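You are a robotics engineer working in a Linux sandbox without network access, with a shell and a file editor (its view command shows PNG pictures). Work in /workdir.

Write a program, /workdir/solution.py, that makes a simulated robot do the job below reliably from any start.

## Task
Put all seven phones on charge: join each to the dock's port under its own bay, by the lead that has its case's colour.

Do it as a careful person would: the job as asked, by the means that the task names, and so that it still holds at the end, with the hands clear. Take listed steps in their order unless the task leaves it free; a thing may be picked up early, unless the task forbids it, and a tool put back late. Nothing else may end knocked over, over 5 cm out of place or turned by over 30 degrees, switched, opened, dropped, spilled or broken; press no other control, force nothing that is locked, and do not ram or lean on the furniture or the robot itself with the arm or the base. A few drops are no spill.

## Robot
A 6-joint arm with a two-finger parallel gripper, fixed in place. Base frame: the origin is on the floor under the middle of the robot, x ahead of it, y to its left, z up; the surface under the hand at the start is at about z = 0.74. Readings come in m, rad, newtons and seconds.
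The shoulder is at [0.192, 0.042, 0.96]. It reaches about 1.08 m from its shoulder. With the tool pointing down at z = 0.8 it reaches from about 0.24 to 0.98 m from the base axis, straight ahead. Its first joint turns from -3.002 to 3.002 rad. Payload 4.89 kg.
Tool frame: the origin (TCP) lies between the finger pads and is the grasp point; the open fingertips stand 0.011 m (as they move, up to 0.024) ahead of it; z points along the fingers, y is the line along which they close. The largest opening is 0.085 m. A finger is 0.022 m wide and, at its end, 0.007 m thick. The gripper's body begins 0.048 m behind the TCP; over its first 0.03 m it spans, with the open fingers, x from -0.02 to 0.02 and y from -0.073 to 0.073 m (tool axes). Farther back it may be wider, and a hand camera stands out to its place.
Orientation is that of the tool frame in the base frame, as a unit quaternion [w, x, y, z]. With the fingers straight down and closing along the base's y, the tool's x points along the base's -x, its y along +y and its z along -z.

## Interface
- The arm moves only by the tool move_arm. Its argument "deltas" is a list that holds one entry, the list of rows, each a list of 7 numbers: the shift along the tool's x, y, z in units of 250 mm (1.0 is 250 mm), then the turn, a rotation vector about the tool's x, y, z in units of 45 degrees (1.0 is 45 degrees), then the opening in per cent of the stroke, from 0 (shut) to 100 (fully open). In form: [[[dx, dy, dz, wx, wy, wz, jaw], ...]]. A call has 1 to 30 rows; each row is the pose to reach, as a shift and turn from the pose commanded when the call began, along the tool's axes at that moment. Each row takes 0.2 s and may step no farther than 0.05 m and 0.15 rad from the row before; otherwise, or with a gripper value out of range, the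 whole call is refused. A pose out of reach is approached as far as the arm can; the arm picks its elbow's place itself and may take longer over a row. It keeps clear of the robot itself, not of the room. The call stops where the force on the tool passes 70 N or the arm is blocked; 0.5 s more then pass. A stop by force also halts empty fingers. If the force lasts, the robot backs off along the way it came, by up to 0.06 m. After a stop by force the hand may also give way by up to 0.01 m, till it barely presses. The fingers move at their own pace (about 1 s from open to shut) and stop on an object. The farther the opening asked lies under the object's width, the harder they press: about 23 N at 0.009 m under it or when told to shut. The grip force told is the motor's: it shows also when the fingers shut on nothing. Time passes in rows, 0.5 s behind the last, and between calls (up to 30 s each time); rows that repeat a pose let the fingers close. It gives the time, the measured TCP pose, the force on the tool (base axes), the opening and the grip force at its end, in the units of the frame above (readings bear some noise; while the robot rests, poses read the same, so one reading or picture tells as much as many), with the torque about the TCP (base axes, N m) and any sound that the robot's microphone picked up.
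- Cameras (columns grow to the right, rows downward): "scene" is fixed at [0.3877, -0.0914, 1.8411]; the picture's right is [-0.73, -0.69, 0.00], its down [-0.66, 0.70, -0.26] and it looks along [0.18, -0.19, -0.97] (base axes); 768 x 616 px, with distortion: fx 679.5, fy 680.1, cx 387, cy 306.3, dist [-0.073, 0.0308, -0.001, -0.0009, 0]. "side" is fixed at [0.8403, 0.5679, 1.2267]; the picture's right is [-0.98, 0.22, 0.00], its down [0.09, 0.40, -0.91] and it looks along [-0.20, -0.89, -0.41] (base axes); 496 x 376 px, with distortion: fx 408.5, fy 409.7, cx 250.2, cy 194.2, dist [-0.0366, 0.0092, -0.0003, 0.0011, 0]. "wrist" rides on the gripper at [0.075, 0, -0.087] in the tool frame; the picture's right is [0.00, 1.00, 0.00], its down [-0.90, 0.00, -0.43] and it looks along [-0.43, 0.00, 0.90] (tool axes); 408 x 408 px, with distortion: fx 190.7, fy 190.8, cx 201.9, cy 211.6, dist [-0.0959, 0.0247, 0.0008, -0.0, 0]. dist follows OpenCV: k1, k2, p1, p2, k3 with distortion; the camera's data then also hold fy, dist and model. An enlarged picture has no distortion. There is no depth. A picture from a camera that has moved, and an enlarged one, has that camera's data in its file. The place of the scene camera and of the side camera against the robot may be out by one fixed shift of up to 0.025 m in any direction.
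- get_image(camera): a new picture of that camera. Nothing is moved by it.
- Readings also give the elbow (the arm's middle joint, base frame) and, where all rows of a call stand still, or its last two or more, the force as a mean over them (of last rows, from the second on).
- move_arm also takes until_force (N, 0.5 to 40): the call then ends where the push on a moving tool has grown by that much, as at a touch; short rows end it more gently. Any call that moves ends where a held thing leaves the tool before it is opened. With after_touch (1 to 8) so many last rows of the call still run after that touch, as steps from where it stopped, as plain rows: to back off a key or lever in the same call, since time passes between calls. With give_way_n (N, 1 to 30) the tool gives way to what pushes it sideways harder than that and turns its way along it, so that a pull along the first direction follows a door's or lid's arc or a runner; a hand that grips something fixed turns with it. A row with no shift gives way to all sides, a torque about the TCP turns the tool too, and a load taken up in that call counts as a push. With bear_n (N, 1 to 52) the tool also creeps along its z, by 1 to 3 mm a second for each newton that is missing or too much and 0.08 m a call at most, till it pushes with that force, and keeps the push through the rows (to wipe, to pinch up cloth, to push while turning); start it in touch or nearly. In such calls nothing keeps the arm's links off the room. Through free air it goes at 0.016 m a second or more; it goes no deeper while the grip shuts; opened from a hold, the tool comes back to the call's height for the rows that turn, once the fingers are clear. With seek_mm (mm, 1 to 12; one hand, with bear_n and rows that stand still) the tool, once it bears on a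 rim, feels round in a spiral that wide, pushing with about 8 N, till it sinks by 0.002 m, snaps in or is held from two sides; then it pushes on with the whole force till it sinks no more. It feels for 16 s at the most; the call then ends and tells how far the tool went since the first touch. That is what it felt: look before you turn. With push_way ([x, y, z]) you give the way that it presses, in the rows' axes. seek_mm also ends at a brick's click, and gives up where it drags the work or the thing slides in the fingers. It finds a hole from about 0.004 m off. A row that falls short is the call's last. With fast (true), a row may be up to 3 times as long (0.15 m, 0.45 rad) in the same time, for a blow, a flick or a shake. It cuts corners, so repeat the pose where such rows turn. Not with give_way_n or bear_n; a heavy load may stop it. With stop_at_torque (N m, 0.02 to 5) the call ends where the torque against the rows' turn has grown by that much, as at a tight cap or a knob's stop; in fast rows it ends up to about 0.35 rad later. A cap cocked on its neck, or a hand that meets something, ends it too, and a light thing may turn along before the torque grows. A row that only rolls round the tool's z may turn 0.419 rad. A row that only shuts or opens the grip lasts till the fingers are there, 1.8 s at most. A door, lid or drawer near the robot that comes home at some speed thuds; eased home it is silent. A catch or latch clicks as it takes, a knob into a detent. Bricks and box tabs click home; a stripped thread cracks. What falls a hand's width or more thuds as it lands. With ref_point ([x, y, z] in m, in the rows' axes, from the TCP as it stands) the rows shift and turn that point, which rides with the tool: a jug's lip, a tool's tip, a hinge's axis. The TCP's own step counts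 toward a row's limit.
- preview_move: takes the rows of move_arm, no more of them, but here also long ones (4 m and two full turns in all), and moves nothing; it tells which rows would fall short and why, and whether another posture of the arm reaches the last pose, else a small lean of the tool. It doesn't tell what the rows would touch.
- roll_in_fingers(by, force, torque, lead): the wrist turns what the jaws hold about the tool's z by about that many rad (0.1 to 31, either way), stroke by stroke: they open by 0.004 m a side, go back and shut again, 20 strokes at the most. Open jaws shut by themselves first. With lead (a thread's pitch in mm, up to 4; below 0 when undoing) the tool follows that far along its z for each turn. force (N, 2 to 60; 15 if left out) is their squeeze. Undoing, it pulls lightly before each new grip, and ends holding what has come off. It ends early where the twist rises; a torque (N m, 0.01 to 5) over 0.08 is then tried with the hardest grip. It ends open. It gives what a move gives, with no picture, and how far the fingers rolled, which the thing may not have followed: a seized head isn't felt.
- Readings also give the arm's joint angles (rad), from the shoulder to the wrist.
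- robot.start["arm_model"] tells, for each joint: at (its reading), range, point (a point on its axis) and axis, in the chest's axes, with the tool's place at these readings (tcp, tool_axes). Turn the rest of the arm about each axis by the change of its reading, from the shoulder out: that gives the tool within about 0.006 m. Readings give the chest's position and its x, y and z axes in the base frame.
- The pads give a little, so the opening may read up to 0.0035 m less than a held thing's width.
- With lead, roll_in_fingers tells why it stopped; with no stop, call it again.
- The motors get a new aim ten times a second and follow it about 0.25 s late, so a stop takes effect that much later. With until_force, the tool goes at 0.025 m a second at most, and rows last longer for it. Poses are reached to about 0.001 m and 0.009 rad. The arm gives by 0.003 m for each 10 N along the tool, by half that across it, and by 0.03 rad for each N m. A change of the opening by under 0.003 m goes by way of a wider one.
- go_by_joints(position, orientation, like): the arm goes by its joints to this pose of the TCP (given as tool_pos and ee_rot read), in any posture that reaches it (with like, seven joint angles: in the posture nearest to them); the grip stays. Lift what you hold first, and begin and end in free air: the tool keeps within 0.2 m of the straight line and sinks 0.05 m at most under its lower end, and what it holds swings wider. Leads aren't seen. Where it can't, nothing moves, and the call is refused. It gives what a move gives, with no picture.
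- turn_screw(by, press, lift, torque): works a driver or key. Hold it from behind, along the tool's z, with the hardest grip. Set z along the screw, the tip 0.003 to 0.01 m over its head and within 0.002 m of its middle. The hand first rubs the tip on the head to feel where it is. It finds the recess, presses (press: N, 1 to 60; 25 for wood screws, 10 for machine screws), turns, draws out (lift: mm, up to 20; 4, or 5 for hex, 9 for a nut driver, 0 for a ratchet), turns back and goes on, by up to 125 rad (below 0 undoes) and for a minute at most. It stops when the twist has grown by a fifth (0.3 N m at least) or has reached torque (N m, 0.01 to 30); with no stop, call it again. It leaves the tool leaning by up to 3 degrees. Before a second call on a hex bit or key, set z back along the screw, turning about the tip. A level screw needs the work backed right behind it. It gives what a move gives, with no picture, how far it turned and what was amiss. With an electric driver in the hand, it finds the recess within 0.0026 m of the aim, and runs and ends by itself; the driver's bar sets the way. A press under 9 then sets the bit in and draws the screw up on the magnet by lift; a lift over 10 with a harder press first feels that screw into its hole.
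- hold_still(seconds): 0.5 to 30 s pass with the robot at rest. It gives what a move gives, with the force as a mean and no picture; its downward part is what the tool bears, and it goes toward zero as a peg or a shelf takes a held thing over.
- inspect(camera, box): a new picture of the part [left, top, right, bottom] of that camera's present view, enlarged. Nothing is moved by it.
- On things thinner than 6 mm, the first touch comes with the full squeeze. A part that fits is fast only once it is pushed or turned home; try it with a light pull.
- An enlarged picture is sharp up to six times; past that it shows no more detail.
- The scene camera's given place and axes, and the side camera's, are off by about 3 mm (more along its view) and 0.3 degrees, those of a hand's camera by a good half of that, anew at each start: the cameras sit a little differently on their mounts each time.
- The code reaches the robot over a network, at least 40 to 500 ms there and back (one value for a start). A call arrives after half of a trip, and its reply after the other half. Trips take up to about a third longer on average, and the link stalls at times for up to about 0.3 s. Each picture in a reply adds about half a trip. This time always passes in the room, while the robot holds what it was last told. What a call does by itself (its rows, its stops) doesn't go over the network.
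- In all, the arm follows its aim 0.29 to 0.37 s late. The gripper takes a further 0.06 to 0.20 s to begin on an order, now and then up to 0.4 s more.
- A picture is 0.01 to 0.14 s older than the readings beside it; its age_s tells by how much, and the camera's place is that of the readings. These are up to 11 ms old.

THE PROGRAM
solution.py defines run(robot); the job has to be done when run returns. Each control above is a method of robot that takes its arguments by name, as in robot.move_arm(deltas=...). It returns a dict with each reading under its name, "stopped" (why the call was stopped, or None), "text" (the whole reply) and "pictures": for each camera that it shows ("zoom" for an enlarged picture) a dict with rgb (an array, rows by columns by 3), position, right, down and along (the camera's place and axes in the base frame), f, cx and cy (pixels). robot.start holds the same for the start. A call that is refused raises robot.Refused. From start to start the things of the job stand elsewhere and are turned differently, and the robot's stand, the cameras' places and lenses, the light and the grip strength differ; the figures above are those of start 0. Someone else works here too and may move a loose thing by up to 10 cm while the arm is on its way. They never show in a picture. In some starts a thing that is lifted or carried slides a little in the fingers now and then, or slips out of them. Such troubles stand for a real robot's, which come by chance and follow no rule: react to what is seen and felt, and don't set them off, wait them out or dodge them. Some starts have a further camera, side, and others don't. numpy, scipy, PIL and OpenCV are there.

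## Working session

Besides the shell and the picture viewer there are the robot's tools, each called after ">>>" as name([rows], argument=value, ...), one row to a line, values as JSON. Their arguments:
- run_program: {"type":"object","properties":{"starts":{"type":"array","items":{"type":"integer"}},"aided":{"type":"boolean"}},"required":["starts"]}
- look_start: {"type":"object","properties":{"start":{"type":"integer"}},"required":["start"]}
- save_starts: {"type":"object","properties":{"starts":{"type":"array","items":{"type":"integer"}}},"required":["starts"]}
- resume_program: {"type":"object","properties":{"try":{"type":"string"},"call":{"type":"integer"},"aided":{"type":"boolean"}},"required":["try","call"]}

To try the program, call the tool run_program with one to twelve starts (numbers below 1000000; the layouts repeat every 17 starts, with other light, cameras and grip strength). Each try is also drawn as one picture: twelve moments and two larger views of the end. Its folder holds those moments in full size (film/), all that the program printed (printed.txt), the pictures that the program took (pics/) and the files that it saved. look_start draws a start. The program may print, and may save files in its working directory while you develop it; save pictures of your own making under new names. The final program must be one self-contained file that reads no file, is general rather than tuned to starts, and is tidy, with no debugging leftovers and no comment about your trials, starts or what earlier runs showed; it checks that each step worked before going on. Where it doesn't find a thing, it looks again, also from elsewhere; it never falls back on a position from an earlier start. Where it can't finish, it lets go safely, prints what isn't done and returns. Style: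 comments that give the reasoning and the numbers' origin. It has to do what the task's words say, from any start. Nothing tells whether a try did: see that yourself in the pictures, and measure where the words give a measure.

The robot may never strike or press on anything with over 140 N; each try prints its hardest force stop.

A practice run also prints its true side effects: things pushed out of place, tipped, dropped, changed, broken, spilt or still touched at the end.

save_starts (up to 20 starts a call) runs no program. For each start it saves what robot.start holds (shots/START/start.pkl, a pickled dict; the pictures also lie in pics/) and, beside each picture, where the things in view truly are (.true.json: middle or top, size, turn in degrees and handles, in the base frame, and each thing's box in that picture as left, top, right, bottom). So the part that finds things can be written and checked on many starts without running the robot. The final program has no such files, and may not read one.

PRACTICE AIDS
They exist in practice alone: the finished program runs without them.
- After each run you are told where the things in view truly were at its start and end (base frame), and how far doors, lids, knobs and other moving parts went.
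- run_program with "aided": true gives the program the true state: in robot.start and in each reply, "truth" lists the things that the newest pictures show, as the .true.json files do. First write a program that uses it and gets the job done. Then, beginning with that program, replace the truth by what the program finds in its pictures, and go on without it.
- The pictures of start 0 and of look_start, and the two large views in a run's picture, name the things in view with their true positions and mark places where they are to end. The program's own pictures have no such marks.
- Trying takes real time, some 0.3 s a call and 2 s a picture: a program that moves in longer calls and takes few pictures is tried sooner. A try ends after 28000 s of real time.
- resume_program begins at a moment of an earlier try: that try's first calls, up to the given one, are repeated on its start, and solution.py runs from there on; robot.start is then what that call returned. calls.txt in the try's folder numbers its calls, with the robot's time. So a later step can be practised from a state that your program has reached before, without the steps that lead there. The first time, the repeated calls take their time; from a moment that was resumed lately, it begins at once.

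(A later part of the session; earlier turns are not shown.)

View /workdir/v/scenes0.png

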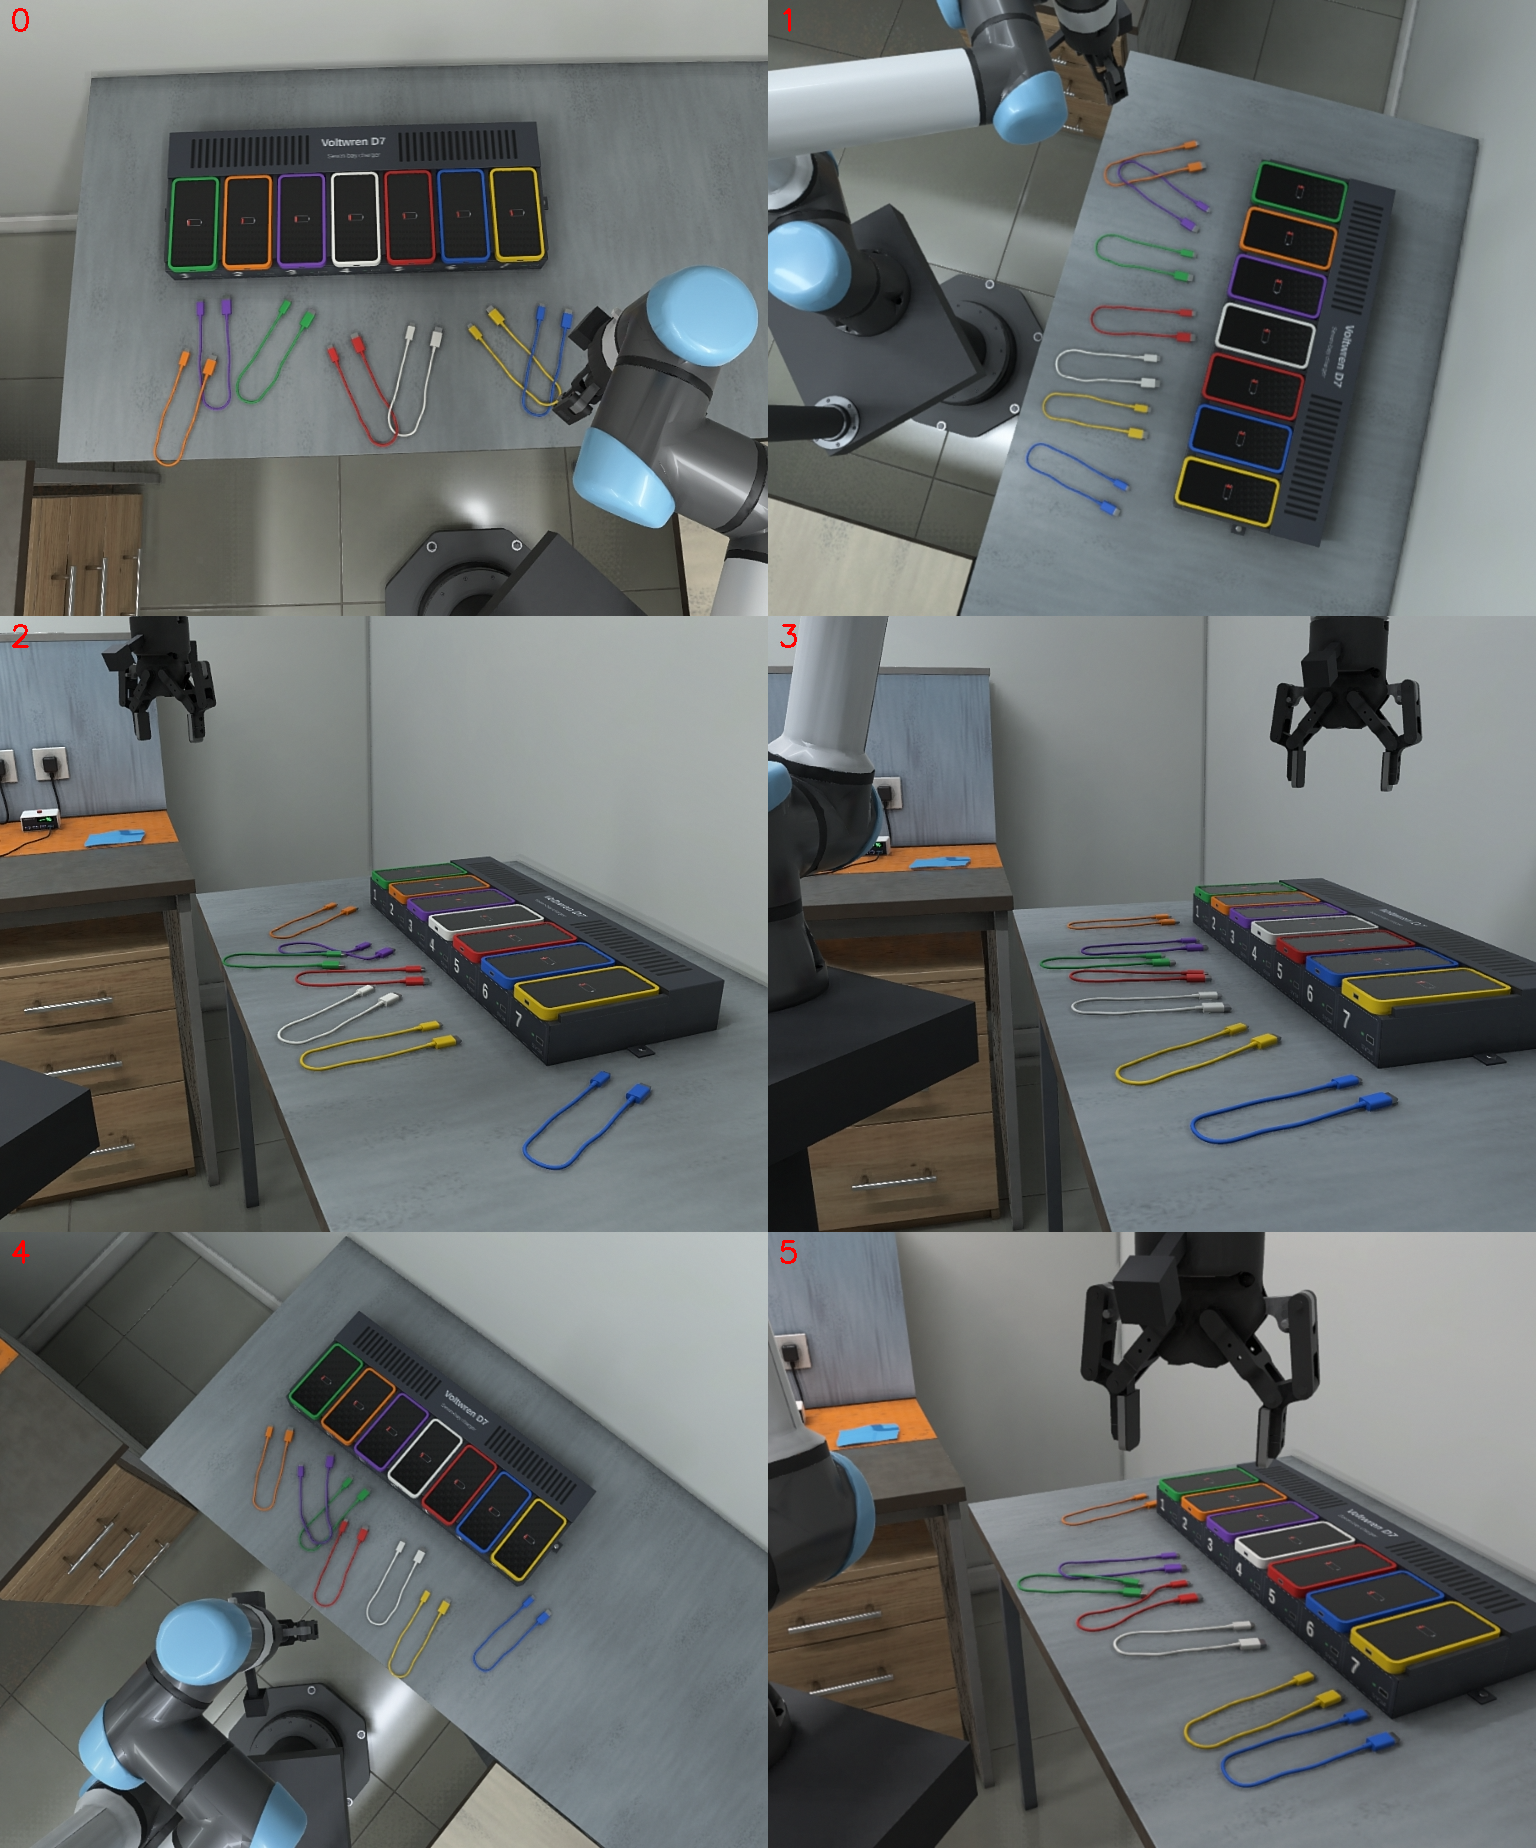

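View /workdir/v/scenes1.png

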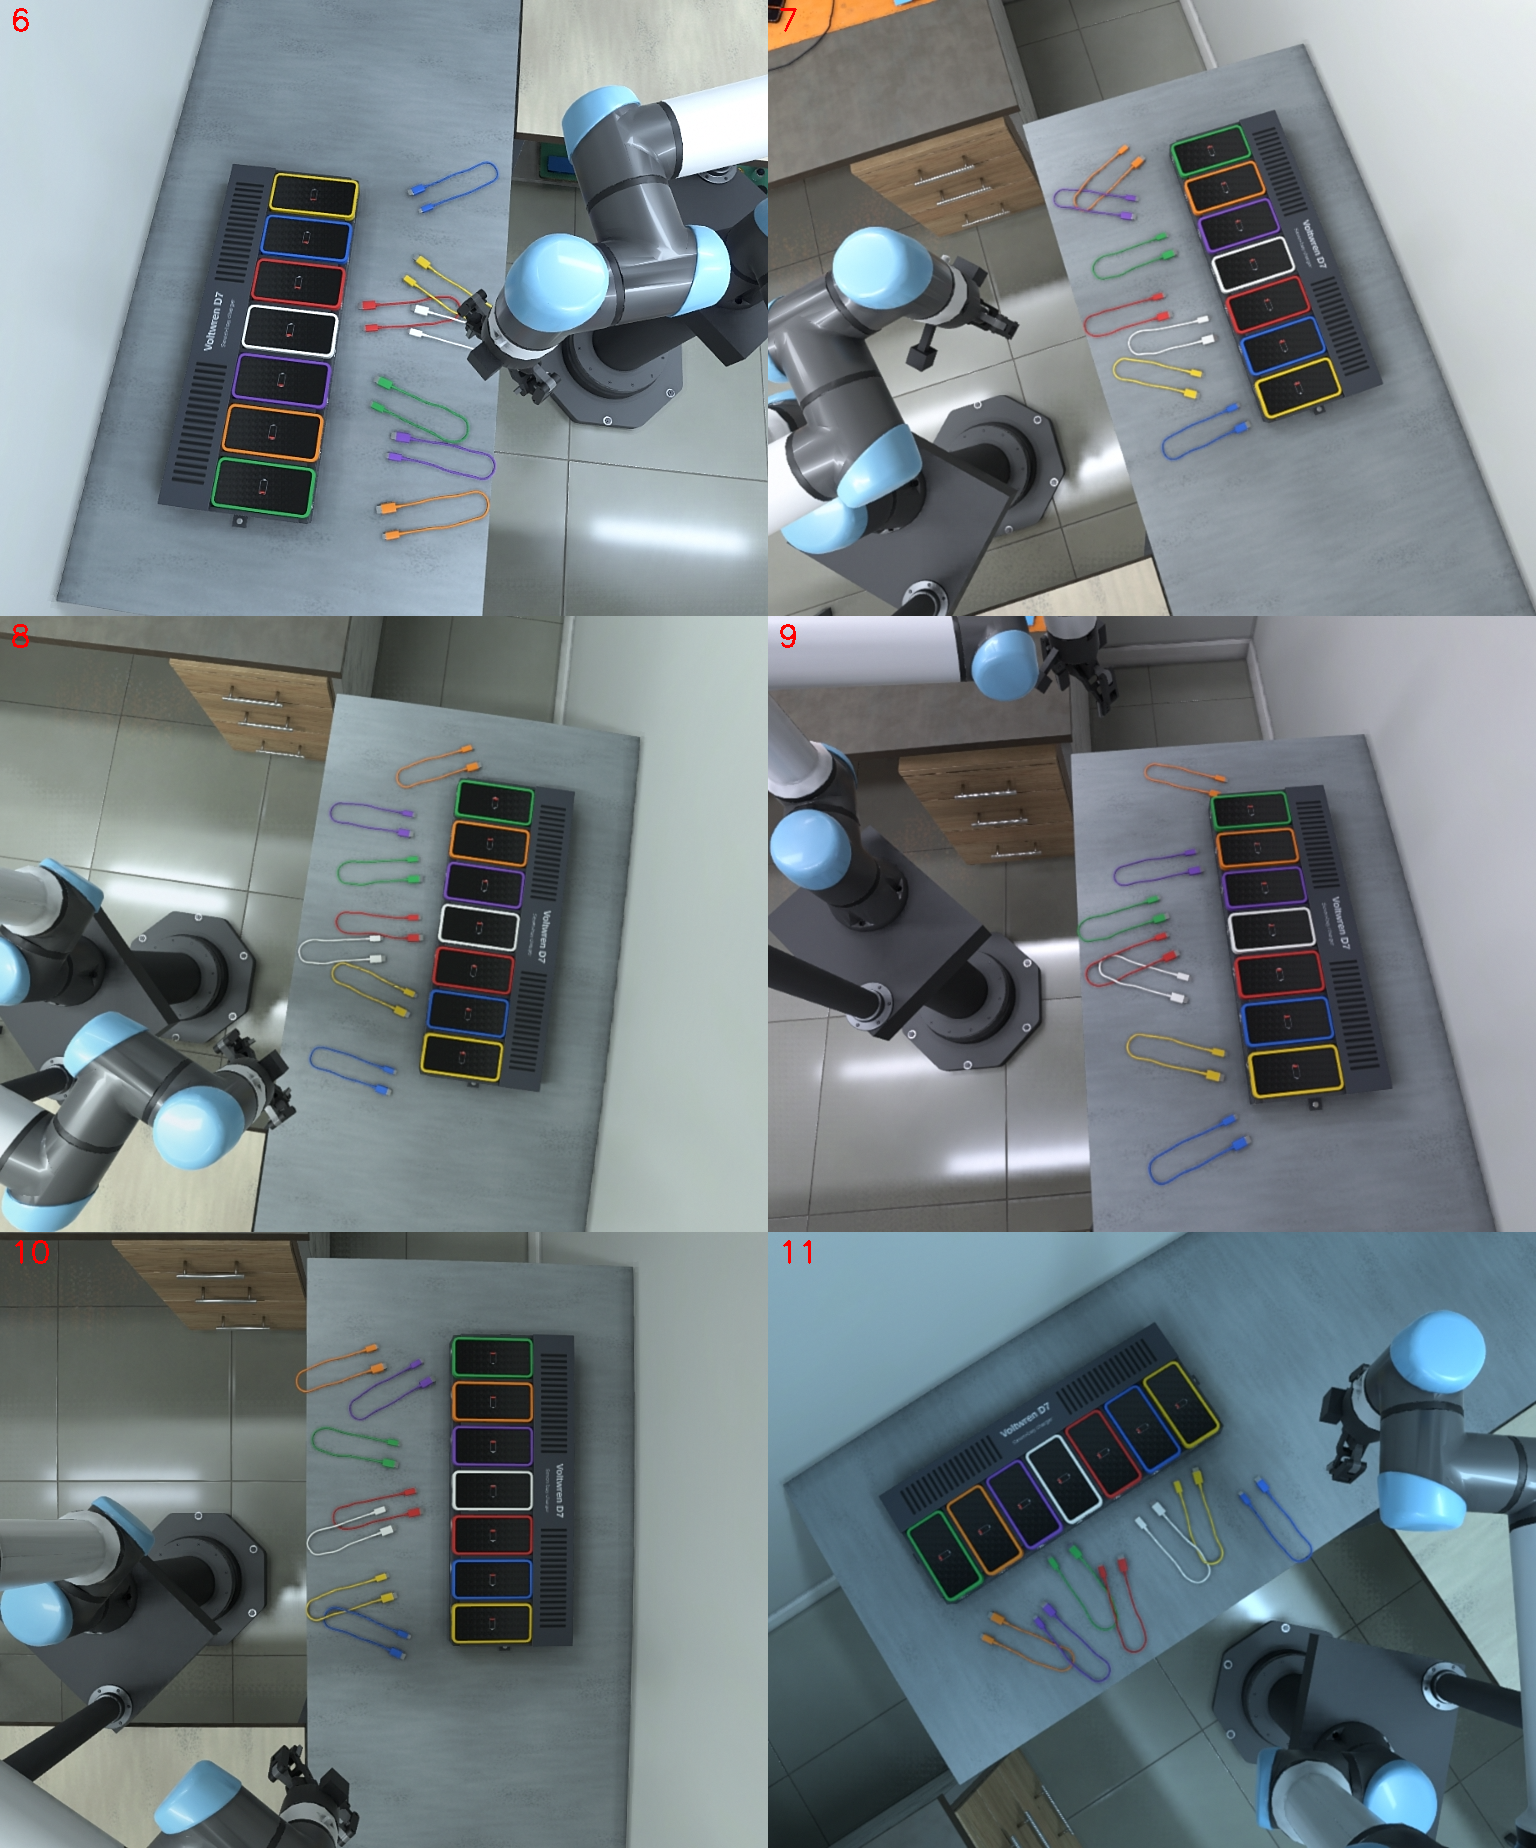

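View /workdir/v/scenes2.png

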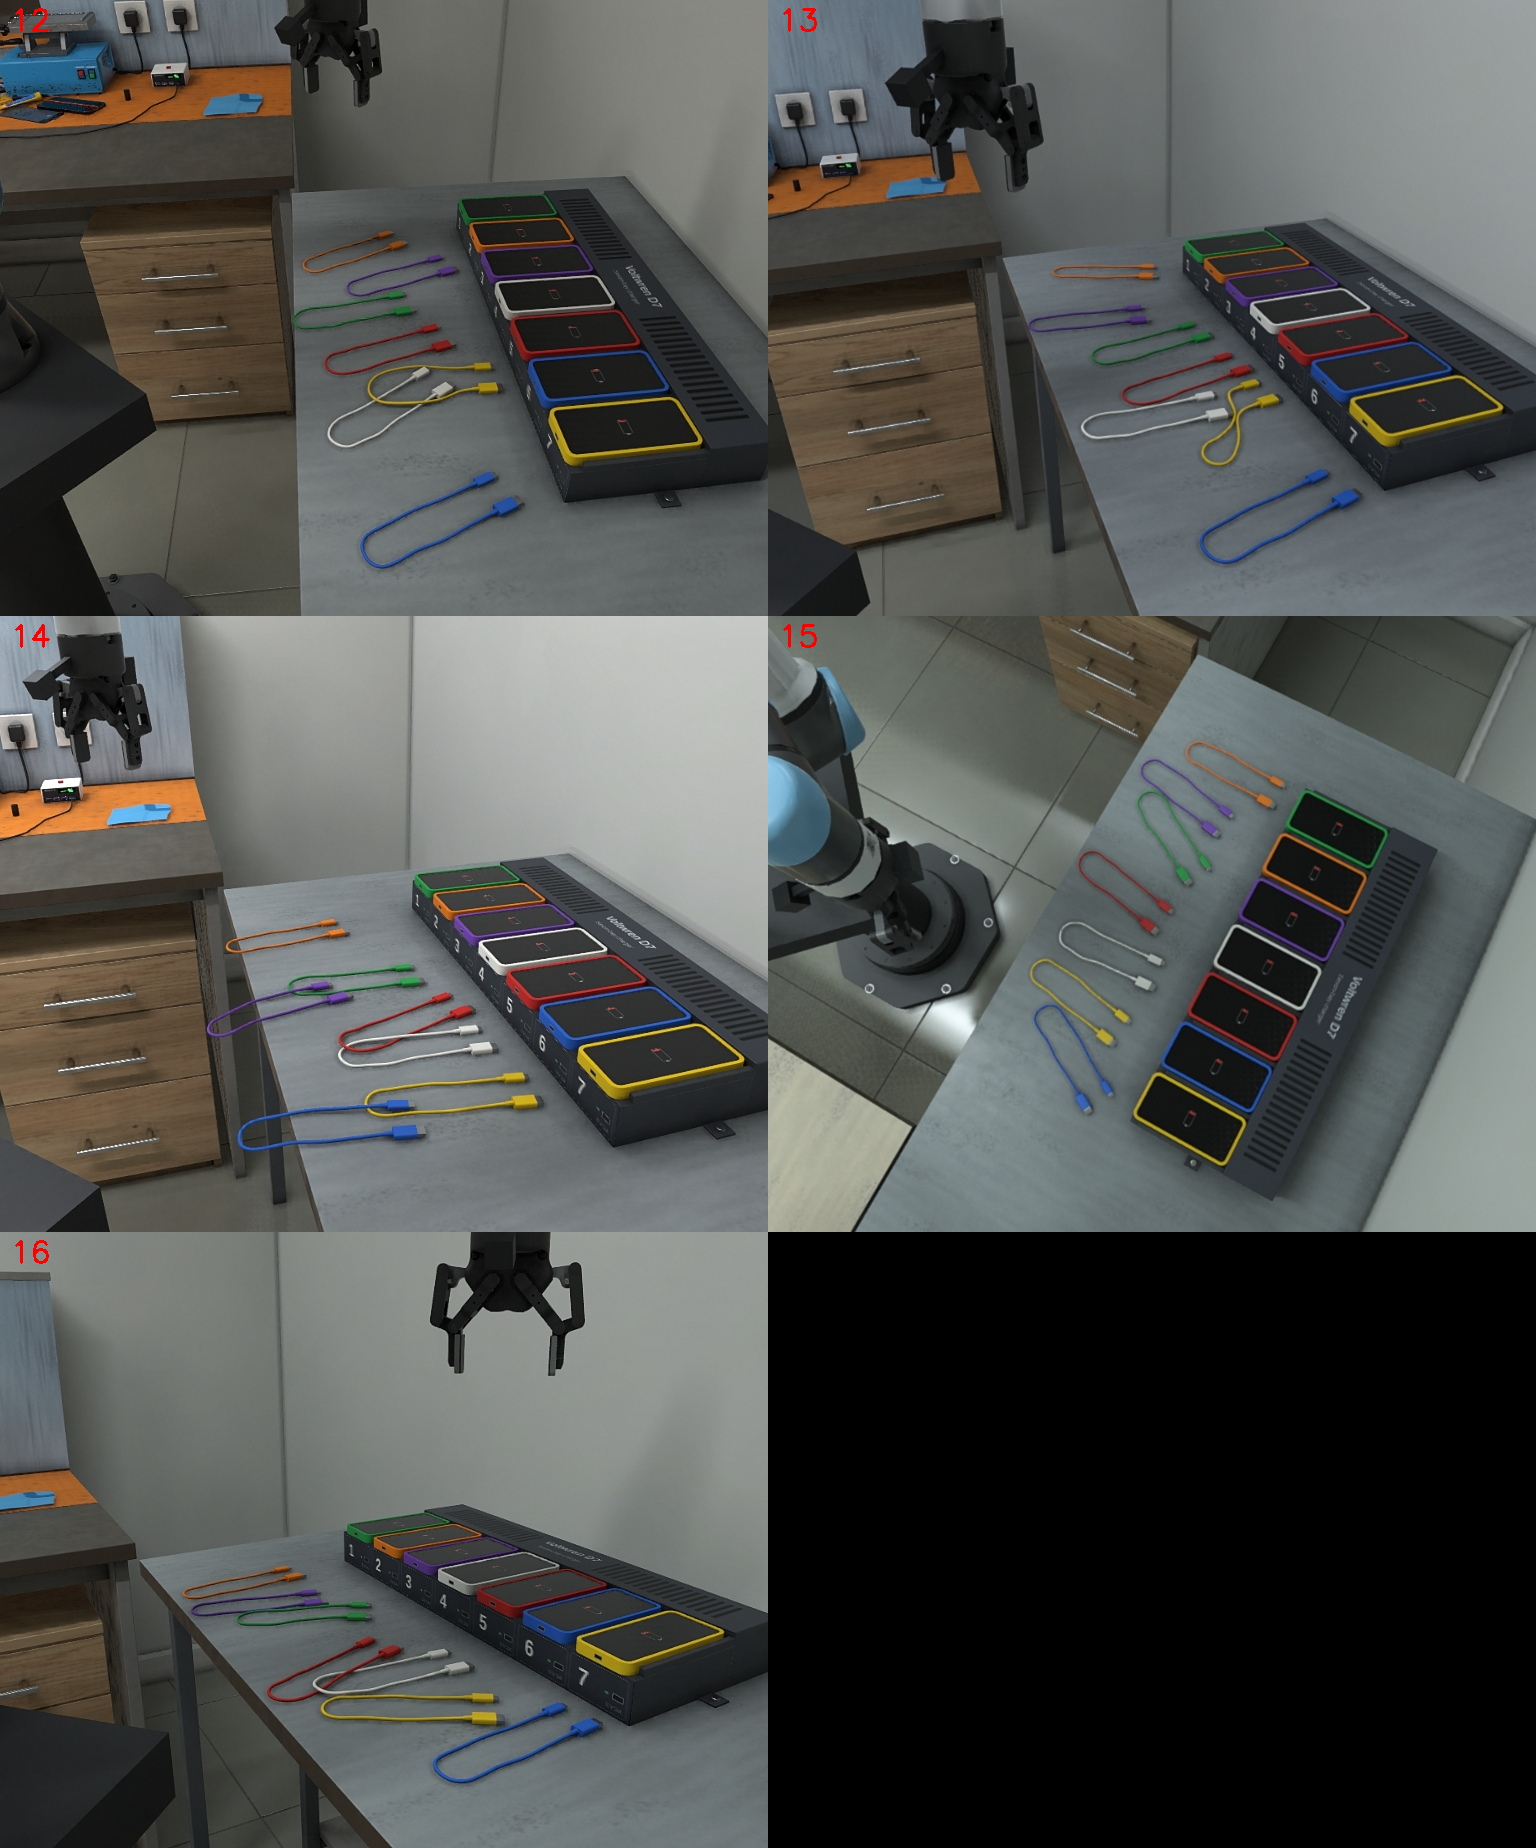

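```bash
cd /workdir; python3 -c "
import json,glob
names={}
for i in range(17):
    T={}
    for c in ['scene','wrist','side']:
        for t in json.load(open(f'shots/{i}/pics/000_{c}.true.json'))['things']:
            T[t['name']]=t
            names.setdefault(t['name'],[]).append(i)
    print(i,[ (n.split()[0][:3]+n.split()[1][0],t['centre'],t.get('yaw'),t.get('tilt')) for n,t in T.items() if 'plug' in n])
print({k:len(v) for k,v in names.items()})
"
```

```text
0 [('grew', [0.675, -0.203, 0.744], -166.0, 90), ('gres', [0.717, -0.192, 0.743], -166.0, 90), ('oraw', [0.736, -0.037, 0.744], -152.0, 87), ('oras', [0.776, -0.017, 0.743], -152.0, 90), ('purw', [0.79, -0.125, 0.744], -132.0, 90), ('purs', [0.82, -0.092, 0.743], -132.0, 90), ('whiw', [0.498, -0.324, 0.744], -150.0, 90), ('whis', [0.536, -0.302, 0.743], -150.0, 90), ('redw', [0.587, -0.228, 0.744], -113.0, 90), ('reds', [0.604, -0.188, 0.743], -113.0, 90)]
1 [('grew', [0.556, -0.237, 0.744], -133.0, 90), ('gres', [0.586, -0.205, 0.743], -133.0, 90), ('oraw', [0.685, -0.068, 0.744], -107.0, 88), ('oras', [0.699, -0.025, 0.743], -107.0, 90), ('purw', [0.615, -0.16, 0.744], -154.0, 90), ('purs', [0.655, -0.142, 0.743], -154.0, 90), ('whiw', [0.41, -0.373, 0.744], -124.0, 90), ('whis', [0.434, -0.336, 0.743], -124.0, 90), ('redw', [0.505, -0.334, 0.744], -124.0, 90), ('reds', [0.529, -0.298, 0.743], -124.0, 90)]
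2 [('grew', [0.632, -0.213, 0.744], -156.0, 90), ('gres', [0.672, -0.195, 0.743], -156.0, 90), ('oraw', [0.865, -0.117, 0.744], -101.0, 90), ('oras', [0.873, -0.074, 0.743], -101.0, 90), ('purw', [0.71, -0.261, 0.744], -105.0, 90), ('purs', [0.721, -0.218, 0.743], -105.0, 90), ('whiw', [0.564, -0.338, 0.744], -106.0, 90), ('whis', [0.576, -0.295, 0.743], -106.0, 90), ('redw', [0.63, -0.348, 0.744], -153.0, 90), ('reds', [0.669, -0.328, 0.743], -153.0, 90)]
3 [('grew', [0.535, -0.215, 0.744], -144.0, 90), ('gres', [0.558, -0.187, 0.743], -147.0, 90), ('oraw', [0.748, -0.101, 0.744], -136.0, 90), ('oras', [0.779, -0.07, 0.743], -136.0, 90), ('purw', [0.628, -0.218, 0.744], -139.0, 90), ('purs', [0.661, -0.189, 0.743], -139.0, 90), ('whiw', [0.408, -0.361, 0.744], -144.0, 90), ('whis', [0.443, -0.334, 0.743], -144.0, 90), ('redw', [0.496, -0.29, 0.744], -148.0, 90), ('reds', [0.516, -0.279, 0.743], -154.0, 90)]
4 [('grew', [0.675, -0.308, 0.744], -139.0, 90), ('gres', [0.704, -0.276, 0.743], -135.0, 90), ('oraw', [0.821, -0.159, 0.744], -107.0, 90), ('oras', [0.834, -0.116, 0.743], -107.0, 90), ('purw', [0.755, -0.242, 0.744], -103.0, 90), ('purs', [0.739, -0.177, 0.743], -95.0, 90), ('whiw', [0.533, -0.411, 0.744], -123.0, 90), ('whis', [0.557, -0.374, 0.743], -123.0, 90), ('redw', [0.591, -0.298, 0.744], -118.0, 90), ('reds', [0.611, -0.259, 0.743], -118.0, 90)]
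5 [('grew', [0.565, -0.209, 0.744], -167.0, 90), ('gres', [0.592, -0.194, 0.744], -171.0, 86), ('oraw', [0.88, -0.114, 0.744], -126.0, 90), ('oras', [0.906, -0.078, 0.743], -126.0, 90), ('purw', [0.655, -0.236, 0.744], -151.0, 90), ('purs', [0.693, -0.214, 0.743], -149.0, 90), ('whiw', [0.497, -0.394, 0.744], -151.0, 90), ('whis', [0.536, -0.372, 0.743], -151.0, 90), ('redw', [0.578, -0.286, 0.744], -143.0, 90), ('reds', [0.613, -0.259, 0.743], -143.0, 90)]
6 [('grew', [0.68, -0.242, 0.744], -153.0, 90), ('gres', [0.716, -0.216, 0.743], -154.0, 90), ('oraw', [0.809, -0.069, 0.744], -119.0, 90), ('oras', [0.83, -0.03, 0.743], -119.0, 90), ('purw', [0.715, -0.147, 0.744], -138.0, 90), ('purs', [0.746, -0.129, 0.743], -138.0, 90), ('whiw', [0.543, -0.307, 0.745], -145.0, 85), ('whis', [0.578, -0.28, 0.743], -143.0, 90), ('redw', [0.615, -0.374, 0.744], -124.0, 90), ('reds', [0.637, -0.336, 0.743], -125.0, 90)]
7 [('grew', [0.749, -0.27, 0.744], -132.0, 90), ('gres', [0.779, -0.237, 0.743], -132.0, 90), ('oraw', [0.911, -0.11, 0.744], -107.0, 90), ('oras', [0.923, -0.067, 0.743], -110.0, 90), ('purw', [0.785, -0.15, 0.744], -161.0, 90), ('purs', [0.826, -0.138, 0.744], -161.0, 87), ('whiw', [0.622, -0.429, 0.744], -139.0, 90), ('whis', [0.655, -0.399, 0.743], -139.0, 90), ('redw', [0.624, -0.322, 0.744], -137.0, 90), ('reds', [0.656, -0.291, 0.743], -137.0, 90)]
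8 [('grew', [0.757, -0.275, 0.744], -123.0, 90), ('gres', [0.781, -0.239, 0.743], -123.0, 90), ('oraw', [1.015, -0.152, 0.744], -110.0, 90), ('oras', [1.03, -0.111, 0.743], -110.0, 90), ('purw', [0.802, -0.182, 0.744], -137.0, 90), ('purs', [0.834, -0.152, 0.743], -137.0, 90), ('whiw', [0.588, -0.364, 0.744], -124.0, 90), ('whis', [0.613, -0.328, 0.743], -124.0, 90), ('redw', [0.68, -0.377, 0.744], -125.0, 90), ('reds', [0.706, -0.341, 0.743], -125.0, 90)]
9 [('grew', [0.41, -0.46, 0.744], -121.0, 90), ('gres', [0.433, -0.422, 0.743], -121.0, 90), ('oraw', [0.717, -0.369, 0.744], -156.0, 90), ('oras', [0.757, -0.351, 0.743], -156.0, 90), ('purw', [0.54, -0.449, 0.744], -128.0, 90), ('purs', [0.567, -0.414, 0.743], -128.0, 90), ('whiw', [0.305, -0.593, 0.744], -156.0, 90), ('whis', [0.344, -0.574, 0.743], -157.0, 90), ('redw', [0.362, -0.526, 0.744], -116.0, 87), ('reds', [0.382, -0.487, 0.743], -121.0, 90)]
10 [('grew', [0.657, -0.22, 0.744], -146.0, 90), ('gres', [0.693, -0.195, 0.743], -146.0, 90), ('oraw', [0.78, -0.063, 0.744], -117.0, 90), ('oras', [0.8, -0.023, 0.743], -117.0, 90), ('purw', [0.833, -0.154, 0.744], -105.0, 90), ('purs', [0.844, -0.111, 0.743], -105.0, 90), ('whiw', [0.557, -0.314, 0.744], -115.0, 90), ('whis', [0.575, -0.274, 0.744], -116.0, 90), ('redw', [0.623, -0.329, 0.744], -122.0, 90), ('reds', [0.647, -0.292, 0.743], -122.0, 90)]
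11 [('grew', [0.647, -0.279, 0.744], -127.0, 90), ('gres', [0.684, -0.248, 0.743], -133.0, 90), ('oraw', [0.768, -0.12, 0.744], -105.0, 90), ('oras', [0.777, -0.077, 0.743], -103.0, 90), ('purw', [0.672, -0.158, 0.744], -123.0, 90), ('purs', [0.685, -0.13, 0.744], -128.0, 87), ('whiw', [0.506, -0.395, 0.744], -127.0, 90), ('whis', [0.534, -0.361, 0.743], -127.0, 90), ('redw', [0.55, -0.275, 0.744], -154.0, 90), ('reds', [0.586, -0.253, 0.744], -150.0, 87)]
12 [('grew', [0.552, -0.318, 0.744], -126.0, 90), ('gres', [0.578, -0.282, 0.743], -126.0, 90), ('oraw', [0.699, -0.192, 0.744], -111.0, 90), ('oras', [0.715, -0.151, 0.743], -111.0, 90), ('purw', [0.686, -0.307, 0.744], -117.0, 90), ('purs', [0.705, -0.268, 0.743], -117.0, 90), ('whiw', [0.445, -0.464, 0.744], -102.0, 90), ('whis', [0.454, -0.421, 0.743], -102.0, 90), ('redw', [0.521, -0.412, 0.744], -120.0, 90), ('reds', [0.542, -0.373, 0.743], -120.0, 90)]
13 [('grew', [0.745, -0.295, 0.744], -125.0, 90), ('gres', [0.77, -0.259, 0.743], -125.0, 90), ('oraw', [0.909, -0.12, 0.744], -155.0, 90), ('oras', [0.949, -0.102, 0.743], -155.0, 90), ('purw', [0.754, -0.186, 0.744], -142.0, 90), ('purs', [0.788, -0.159, 0.743], -142.0, 90), ('whiw', [0.571, -0.392, 0.744], -136.0, 90), ('whis', [0.602, -0.361, 0.743], -136.0, 90), ('redw', [0.681, -0.381, 0.744], -124.0, 90), ('reds', [0.706, -0.345, 0.743], -124.0, 90)]
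14 [('grew', [0.687, -0.246, 0.744], -140.0, 90), ('gres', [0.721, -0.217, 0.743], -140.0, 90), ('oraw', [0.773, -0.075, 0.744], -129.0, 90), ('oras', [0.8, -0.041, 0.743], -129.0, 90), ('purw', [0.603, -0.181, 0.744], -125.0, 90), ('purs', [0.619, -0.142, 0.744], -128.0, 87), ('whiw', [0.582, -0.392, 0.744], -142.0, 90), ('whis', [0.613, -0.363, 0.744], -140.0, 89), ('redw', [0.648, -0.338, 0.744], -118.0, 90), ('reds', [0.67, -0.3, 0.743], -118.0, 90)]
15 [('grew', [0.682, -0.278, 0.744], -164.0, 90), ('gres', [0.725, -0.266, 0.743], -164.0, 90), ('oraw', [0.863, -0.187, 0.744], -138.0, 90), ('oras', [0.896, -0.158, 0.743], -138.0, 90), ('purw', [0.753, -0.21, 0.744], -147.0, 90), ('purs', [0.79, -0.186, 0.743], -147.0, 90), ('whiw', [0.566, -0.438, 0.744], -131.0, 90), ('whis', [0.595, -0.405, 0.743], -131.0, 90), ('redw', [0.6, -0.346, 0.744], -146.0, 90), ('reds', [0.636, -0.322, 0.743], -146.0, 90)]
16 [('grew', [0.579, -0.262, 0.744], -167.0, 90), ('gres', [0.621, -0.252, 0.743], -167.0, 90), ('oraw', [0.71, -0.118, 0.744], -132.0, 90), ('oras', [0.739, -0.085, 0.743], -132.0, 90), ('purw', [0.612, -0.187, 0.744], -150.0, 90), ('purs', [0.65, -0.165, 0.743], -150.0, 90), ('whiw', [0.46, -0.418, 0.744], -141.0, 90), ('whis', [0.493, -0.388, 0.743], -143.0, 90), ('redw', [0.484, -0.33, 0.744], -116.0, 87), ('reds', [0.504, -0.293, 0.743], -117.0, 90)]
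{'green charging lead': 51, 'green wide plug': 51, 'green small plug': 51, 'orange charging lead': 51, 'orange wide plug': 51, 'orange small plug': 51, 'purple charging lead': 51, 'purple wide plug': 51, 'purple small plug': 51, 'white charging lead': 51, 'white wide plug': 51, 'white small plug': 51, 'red charging lead': 51, 'red wide plug': 51, 'red small plug': 51, 'blue charging lead': 51}
```

>>> look_start(start=16)

```text
clock: 0.0
tool_pos: [0.4323, -0.4569, 1.0923]
ee_rot: [0.0, 0.0, 1.0, 0.0]
ft_force: [0.4, -0.5, 0.7]
moment: [0.01, 0.02, 0.01]
finger_gap: 0.0852
grasp_force: 0.1
joint angles: [-1.117, 0.199, 0.0, 1.48, 1.679, 1.571, -1.117]
elbow: [0.1037, -0.0725, 1.377]
chest position: [-0.0001, -0.0001, 0.9599]
chest axes: [[1.0, 0.0004, 0.0], [-0.0004, 1.0, 0.0], [0.0, 0.0, 1.0]]
pictures: runs/002_start16/pics/000_scene.png, runs/002_start16/pics/000_wrist.png, runs/002_start16/pics/000_side.png
```

View /workdir/runs/002_start16/pics/000_scene.png

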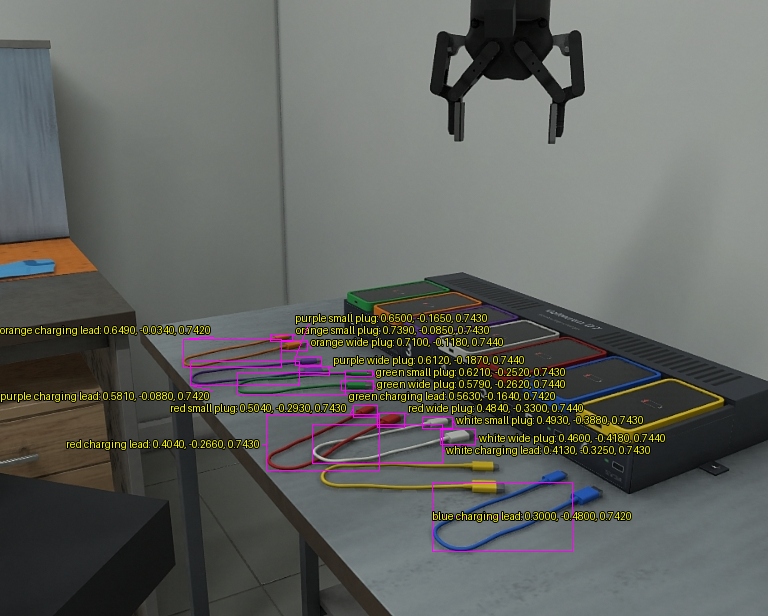

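```bash
cd /workdir; mkdir -p dev; cat > dev/util.py <<'EOF'
import numpy as np, cv2, pickle, json
def load_start(i): return pickle.load(open(f'/workdir/shots/{i}/start.pkl','rb'))
def axes(p): return np.array([p['right'],p['down'],p['along']],float)
def project(p,P):
    P=np.asarray(P,float); q=(P-np.array(p['position']))@axes(p).T
    x=q[...,0]/q[...,2]; y=q[...,1]/q[...,2]
    d=p.get('dist')
    if d is not None:
        k1,k2,p1,p2,k3=d; r2=x*x+y*y; s=1+k1*r2+k2*r2*r2+k3*r2**3
        x,y=x*s+2*p1*x*y+p2*(r2+2*x*x), y*s+p1*(r2+2*y*y)+2*p2*x*y
    return np.stack([p['f']*x+p['cx'],p.get('fy',p['f'])*y+p['cy']],-1)
def ray(p,uv):
    uv=np.asarray(uv,float).reshape(-1,1,2)
    K=np.array([[p['f'],0,p['cx']],[0,p.get('fy',p['f']),p['cy']],[0,0,1]])
    d=p.get('dist'); d=np.zeros(5) if d is None else np.array(d,float)
    n=cv2.undistortPoints(uv,K,d).reshape(-1,2)
    return np.c_[n,np.ones(len(n))]@axes(p)
def onz(p,uv,z):
    r=ray(p,uv); c=np.array(p['position']); return c+r*((z-c[2])/r[:,2])[:,None]
def tri(obs):
    A=np.zeros((3,3));b=np.zeros(3)
    for p,uv in obs:
        r=ray(p,uv)[0]; r/=np.linalg.norm(r); M=np.eye(3)-np.outer(r,r); A+=M; b+=M@np.array(p['position'])
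    return np.linalg.solve(A,b)
EOF
python3 -c "
import sys; sys.path.insert(0,'dev')
from util import *
s=load_start(0); p=s['pictures']['scene']
print(onz(p,[[193,270],[520,261],[196,178],[514,169]],0.80))
print(onz(p,[[58,462],[92,77],[570,447],[760,61]],0.74))
s=load_start(16); p=s['pictures']['scene']
print(onz(p,[[632,492],[345,329]],0.74))
"
```

```text
[[ 0.84587043 -0.12004399  0.8       ]
 [ 0.47192357 -0.49410155  0.8       ]
 [ 0.96256348 -0.23282408  0.8       ]
 [ 0.58490701 -0.61163366  0.8       ]]
[[ 0.79390291  0.24876     0.74      ]
 [ 1.29486374 -0.24584688  0.74      ]
 [ 0.21389026 -0.33471669  0.74      ]
 [ 0.40109049 -1.14354349  0.74      ]]
[[ 0.37653575 -0.59919944  0.74      ]
 [ 0.8115864  -0.15463229  0.74      ]]
```

```bash
cd /workdir; cat > dev/exlib.py <<'EOF'
import numpy as np, pickle, time
from scipy.spatial.transform import Rotation as Rot
def quatR(q): return Rot.from_quat([q[1],q[2],q[3],q[0]]).as_matrix()
def toolR(yaw,tilt=0.0):
    # tool -x along heading; tilt>0: the fingers lean ahead (body back)
    h=np.array([np.cos(yaw),np.sin(yaw),0]); up=np.array([0,0,1.])
    z=-up*np.cos(tilt)+h*np.sin(tilt); x=-h*np.cos(tilt)-up*np.sin(tilt)
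    return np.c_[x,np.cross(z,x),z]
class Arm:
    def __init__(s,robot):
        s.r=robot; s.last=robot.start; s.p=np.array(robot.start['tool_pos'],float); s.R=quatR(robot.start['ee_rot']); s.jaw=100; s.n=0
    def go(s,p=None,R=None,jaw=None,step=0.04,astep=0.13,hold=0,**kw):
        p=s.p if p is None else np.array(p,float); R=s.R if R is None else R
        if jaw is not None: s.jaw=jaw
        while True:
            d=s.R.T@(p-s.p); w=Rot.from_matrix(s.R.T@R).as_rotvec()
            n=max(1,int(np.ceil(max(np.linalg.norm(d)/step,np.linalg.norm(w)/astep))))
            m=min(n,30-hold)
            rows=[[*(d*k/n/0.25),*(w*k/n/(np.pi/4)),s.jaw] for k in range(1,m+1)]
            if m==n: rows+=[rows[-1]]*hold
            t=time.time()
            o=s.r.move_arm(deltas=[[[float(x) for x in r] for r in rows]],**kw); s.last=o
            s.p=s.p+s.R@d*m/n; s.R=s.R@Rot.from_rotvec(w*m/n).as_matrix()
            print('move',round(time.time()-t,1),'cmd',s.p.round(4),'got',o['tool_pos'],'F',o['ft_force'],'gap',o['finger_gap'],'grip',o['grasp_force'],'stop',o['stopped'],list(o.get('pictures',{})))
            if m==n or o['stopped']: return o
    def save(s,name,o):
        pickle.dump(o,open(name+'.pkl','wb'))
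    def shot(s,name,cam='wrist',box=None):
        t=time.time()
        o=s.r.get_image(camera=cam) if box is None else s.r.inspect(camera=cam,box=[int(b) for b in box])
        print('shot',name,round(time.time()-t,1),{k:v['rgb'].shape for k,v in o['pictures'].items()})
        s.save(name,o); return o
EOF
cat dev/exlib.py > solution.py; cat >> solution.py <<'EOF'
def run(robot):
    a=Arm(robot)
    yaw=-np.pi/4; n=np.array([np.cos(yaw),np.sin(yaw),0]); l=np.array([-n[1],n[0],0])
    c=np.array([0.659,-0.307,0])
    up=np.array([0,0,1.])
    o=a.go(c-0.08*n+1.0*up,toolR(yaw,-0.3))
    print(o['text']); print(o.keys())
    a.shot('a0')
    o=a.shot('a0z',box=[100,50,300,250]); print(o['text']); print({k:v for k,v in o['pictures']['zoom'].items() if k!='rgb'})
    a.go(c-0.04*n+0.86*up,toolR(yaw,0.0))
    a.shot('a1'); a.shot('a1z',box=[130,130,270,270])
    a.go(c-0.03*n+0.80*up,toolR(yaw,0.0))
    a.shot('a2'); a.shot('a2z',box=[130,200,270,340])
    a.go(c-0.03*n+0.80*up,toolR(yaw,0.5))
    a.shot('a3'); a.shot('a3z',box=[130,200,270,340]);a.shot('a3zz',box=[170,240,238,308]); a.shot('a3all',box=[0,0,408,408])
    a.go(c-0.05*n+0.80*up,toolR(yaw,0.8))
    a.shot('a4'); a.shot('a4z',box=[130,200,270,340])
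    a.go(jaw=0,hold=6)
    a.shot('a5'); a.shot('a5z',box=[130,200,270,340])
    a.go(c-0.08*n+0.85*up,toolR(yaw,0.0),jaw=100)
    a.go(np.array([0.587,-0.228,0.80]),toolR(np.radians(-23),0.0),jaw=40,hold=4)
    a.shot('a6'); a.shot('a6z',box=[130,200,270,340])
    a.go(np.array([0.587,-0.228,0.80]),toolR(np.radians(157-80),0.0),jaw=40,hold=4)
    a.shot('a7'); a.shot('a7z',box=[130,200,270,340])
    a.go(c-0.08*n+1.0*up,toolR(yaw,0))
EOF
```

```text
(no output)
```

>>> run_program(starts=[0])

```text
start 0: the program ran to its end; ended at 35 s after 28 calls; force stops 0; side effects: none; picture: runs/003_start0/film.png
truly, at the start (base frame, m): green charging lead middle [0.671, -0.1, 0.742]; green wide plug middle [0.675, -0.203, 0.744], turned -166.0 degrees; green small plug middle [0.717, -0.192, 0.743], turned -166.0 degrees; orange charging lead middle [0.709, 0.063, 0.743]; orange wide plug middle [0.736, -0.037, 0.744], turned -152.0 degrees; orange small plug middle [0.776, -0.017, 0.743], turned -152.0 degrees; purple charging lead middle [0.73, -0.04, 0.742]; purple wide plug middle [0.79, -0.125, 0.744], turned -132.0 degrees; purple small plug middle [0.82, -0.092, 0.743], turned -132.0 degrees; white charging lead middle [0.467, -0.225, 0.743]; white wide plug middle [0.498, -0.324, 0.744], turned -150.0 degrees; white small plug middle [0.536, -0.302, 0.743], turned -150.0 degrees; red charging lead middle [0.502, -0.169, 0.743]; red wide plug middle [0.587, -0.228, 0.744], turned -113.0 degrees; red small plug middle [0.604, -0.188, 0.743], turned -113.0 degrees; blue charging lead middle [0.331, -0.397, 0.744]
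truly, at the end (base frame, m): green charging lead middle [0.671, -0.1, 0.742]; green wide plug middle [0.675, -0.203, 0.744], turned -166.0 degrees; green small plug middle [0.717, -0.192, 0.743], turned -166.0 degrees; orange charging lead middle [0.709, 0.063, 0.743]; orange wide plug middle [0.736, -0.037, 0.744], turned -152.0 degrees; orange small plug middle [0.776, -0.017, 0.743], turned -152.0 degrees; purple charging lead middle [0.73, -0.04, 0.742]; purple wide plug middle [0.79, -0.125, 0.744], turned -132.0 degrees; purple small plug middle [0.82, -0.092, 0.743], turned -132.0 degrees; white charging lead middle [0.467, -0.225, 0.743]; white wide plug middle [0.498, -0.324, 0.744], turned -150.0 degrees; white small plug middle [0.536, -0.302, 0.743], turned -150.0 degrees; red charging lead middle [0.502, -0.169, 0.743]; red wide plug middle [0.587, -0.228, 0.744], turned -113.0 degrees; red small plug middle [0.604, -0.188, 0.743], turned -113.0 degrees; blue charging lead middle [0.331, -0.397, 0.744]
, 0.0, 1.37, 1.494, 1.539, 0.106]
elbow: [0.2006, -0.1011, 1.3481]
joints allow a turn about the tool's z of: [2.967, -3.142]
chest position: [0.0001, 0.0, 0.96]
chest axes: [[1.0, 0.0001, -0.0001], [-0.0001, 1.0, 0.0], [0.0001, 0.0, 1.0]]
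dict_keys(['stopped', 'text', 'clock', 'tool_pos', 'ee_rot', 'ft_force', 'moment', 'finger_gap', 'grasp_force', 'joint angles', 'elbow', "joints allow a turn about the tool's z of", 'chest position', 'chest axes', 'pictures'])
shot a0 1.7 {'wrist': (408, 408, 3)}
shot a0z 1.5 {'zoom': (408, 408, 3)}
1.88 times; it has an f, cx and cy of its own
{'position': array([ 0.5705, -0.2192,  1.1061]), 'right': array([ 0.7052,  0.709 , -0.    ]), 'down': array([ 0.7014, -0.6978,  0.1446]), 'along': array([ 0.1025, -0.102 , -0.9895]), 'f': 358.0, 'cx': 207.9, 'cy': 331.8, 'age_s': 0.035}
move 1.3 cmd [ 0.6307 -0.2787  0.86  ] got [0.631, -0.2803, 0.86] F [0.6, 1.2, 0.4] gap 0.0852 grip 0.1 stop None []
shot a1 2.2 {'wrist': (408, 408, 3)}
shot a1z 1.9 {'zoom': (408, 408, 3)}
move 1.2 cmd [ 0.6378 -0.2858  0.8   ] got [0.6382, -0.2879, 0.7984] F [0.3, 0.4, 0.1] gap 0.0852 grip 0.0 stop None []
shot a2 1.5 {'wrist': (408, 408, 3)}
shot a2z 1.6 {'zoom': (408, 408, 3)}
move 1.4 cmd [ 0.6378 -0.2858  0.8   ] got [0.6377, -0.2864, 0.7993] F [0.3, 0.4, 0.1] gap 0.0852 grip 0.1 stop None []
shot a3 1.5 {'wrist': (408, 408, 3)}
shot a3z 2.1 {'zoom': (408, 408, 3)}
shot a3zz 1.2 {'zoom': (408, 408, 3)}
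shot a3all 1.8 {'zoom': (408, 408, 3)}
move 1.2 cmd [ 0.6236 -0.2716  0.8   ] got [0.6238, -0.2722, 0.8001] F [-0.5, -0.8, 0.3] gap 0.0852 grip 0.0 stop None []
shot a4 1.5 {'wrist': (408, 408, 3)}
shot a4z 1.4 {'zoom': (408, 408, 3)}
move 2.7 cmd [ 0.6236 -0.2716  0.8   ] got [0.6231, -0.2719, 0.8003] F [-0.4, 0.6, 0.5] gap 0.0001 grip 18.5 stop None []
shot a5 2.4 {'wrist': (408, 408, 3)}
shot a5z 1.3 {'zoom': (408, 408, 3)}
move 2.0 cmd [ 0.6024 -0.2504  0.85  ] got [0.6018, -0.251, 0.8505] F [0.0, -1.0, -0.3] gap 0.0852 grip 0.0 stop None []
move 1.7 cmd [ 0.587 -0.228  0.8  ] got [0.5883, -0.2287, 0.8004] F [-0.6, 0.1, 0.8] gap 0.0346 grip 0.0 stop None []
shot a6 2.5 {'wrist': (408, 408, 3)}
shot a6z 1.4 {'zoom': (408, 408, 3)}
move 3.1 cmd [ 0.587 -0.228  0.8  ] got [0.5874, -0.2283, 0.7995] F [-0.9, -0.2, 0.8] gap 0.0346 grip 0.0 stop None []
shot a7 2.1 {'wrist': (408, 408, 3)}
shot a7z 1.3 {'zoom': (408, 408, 3)}
move 2.9 cmd [ 0.6024 -0.2504  1.    ] got [0.6018, -0.2513, 1.0002] F [-0.1, 0.0, -0.2] gap 0.0346 grip 0.0 stop None []
```

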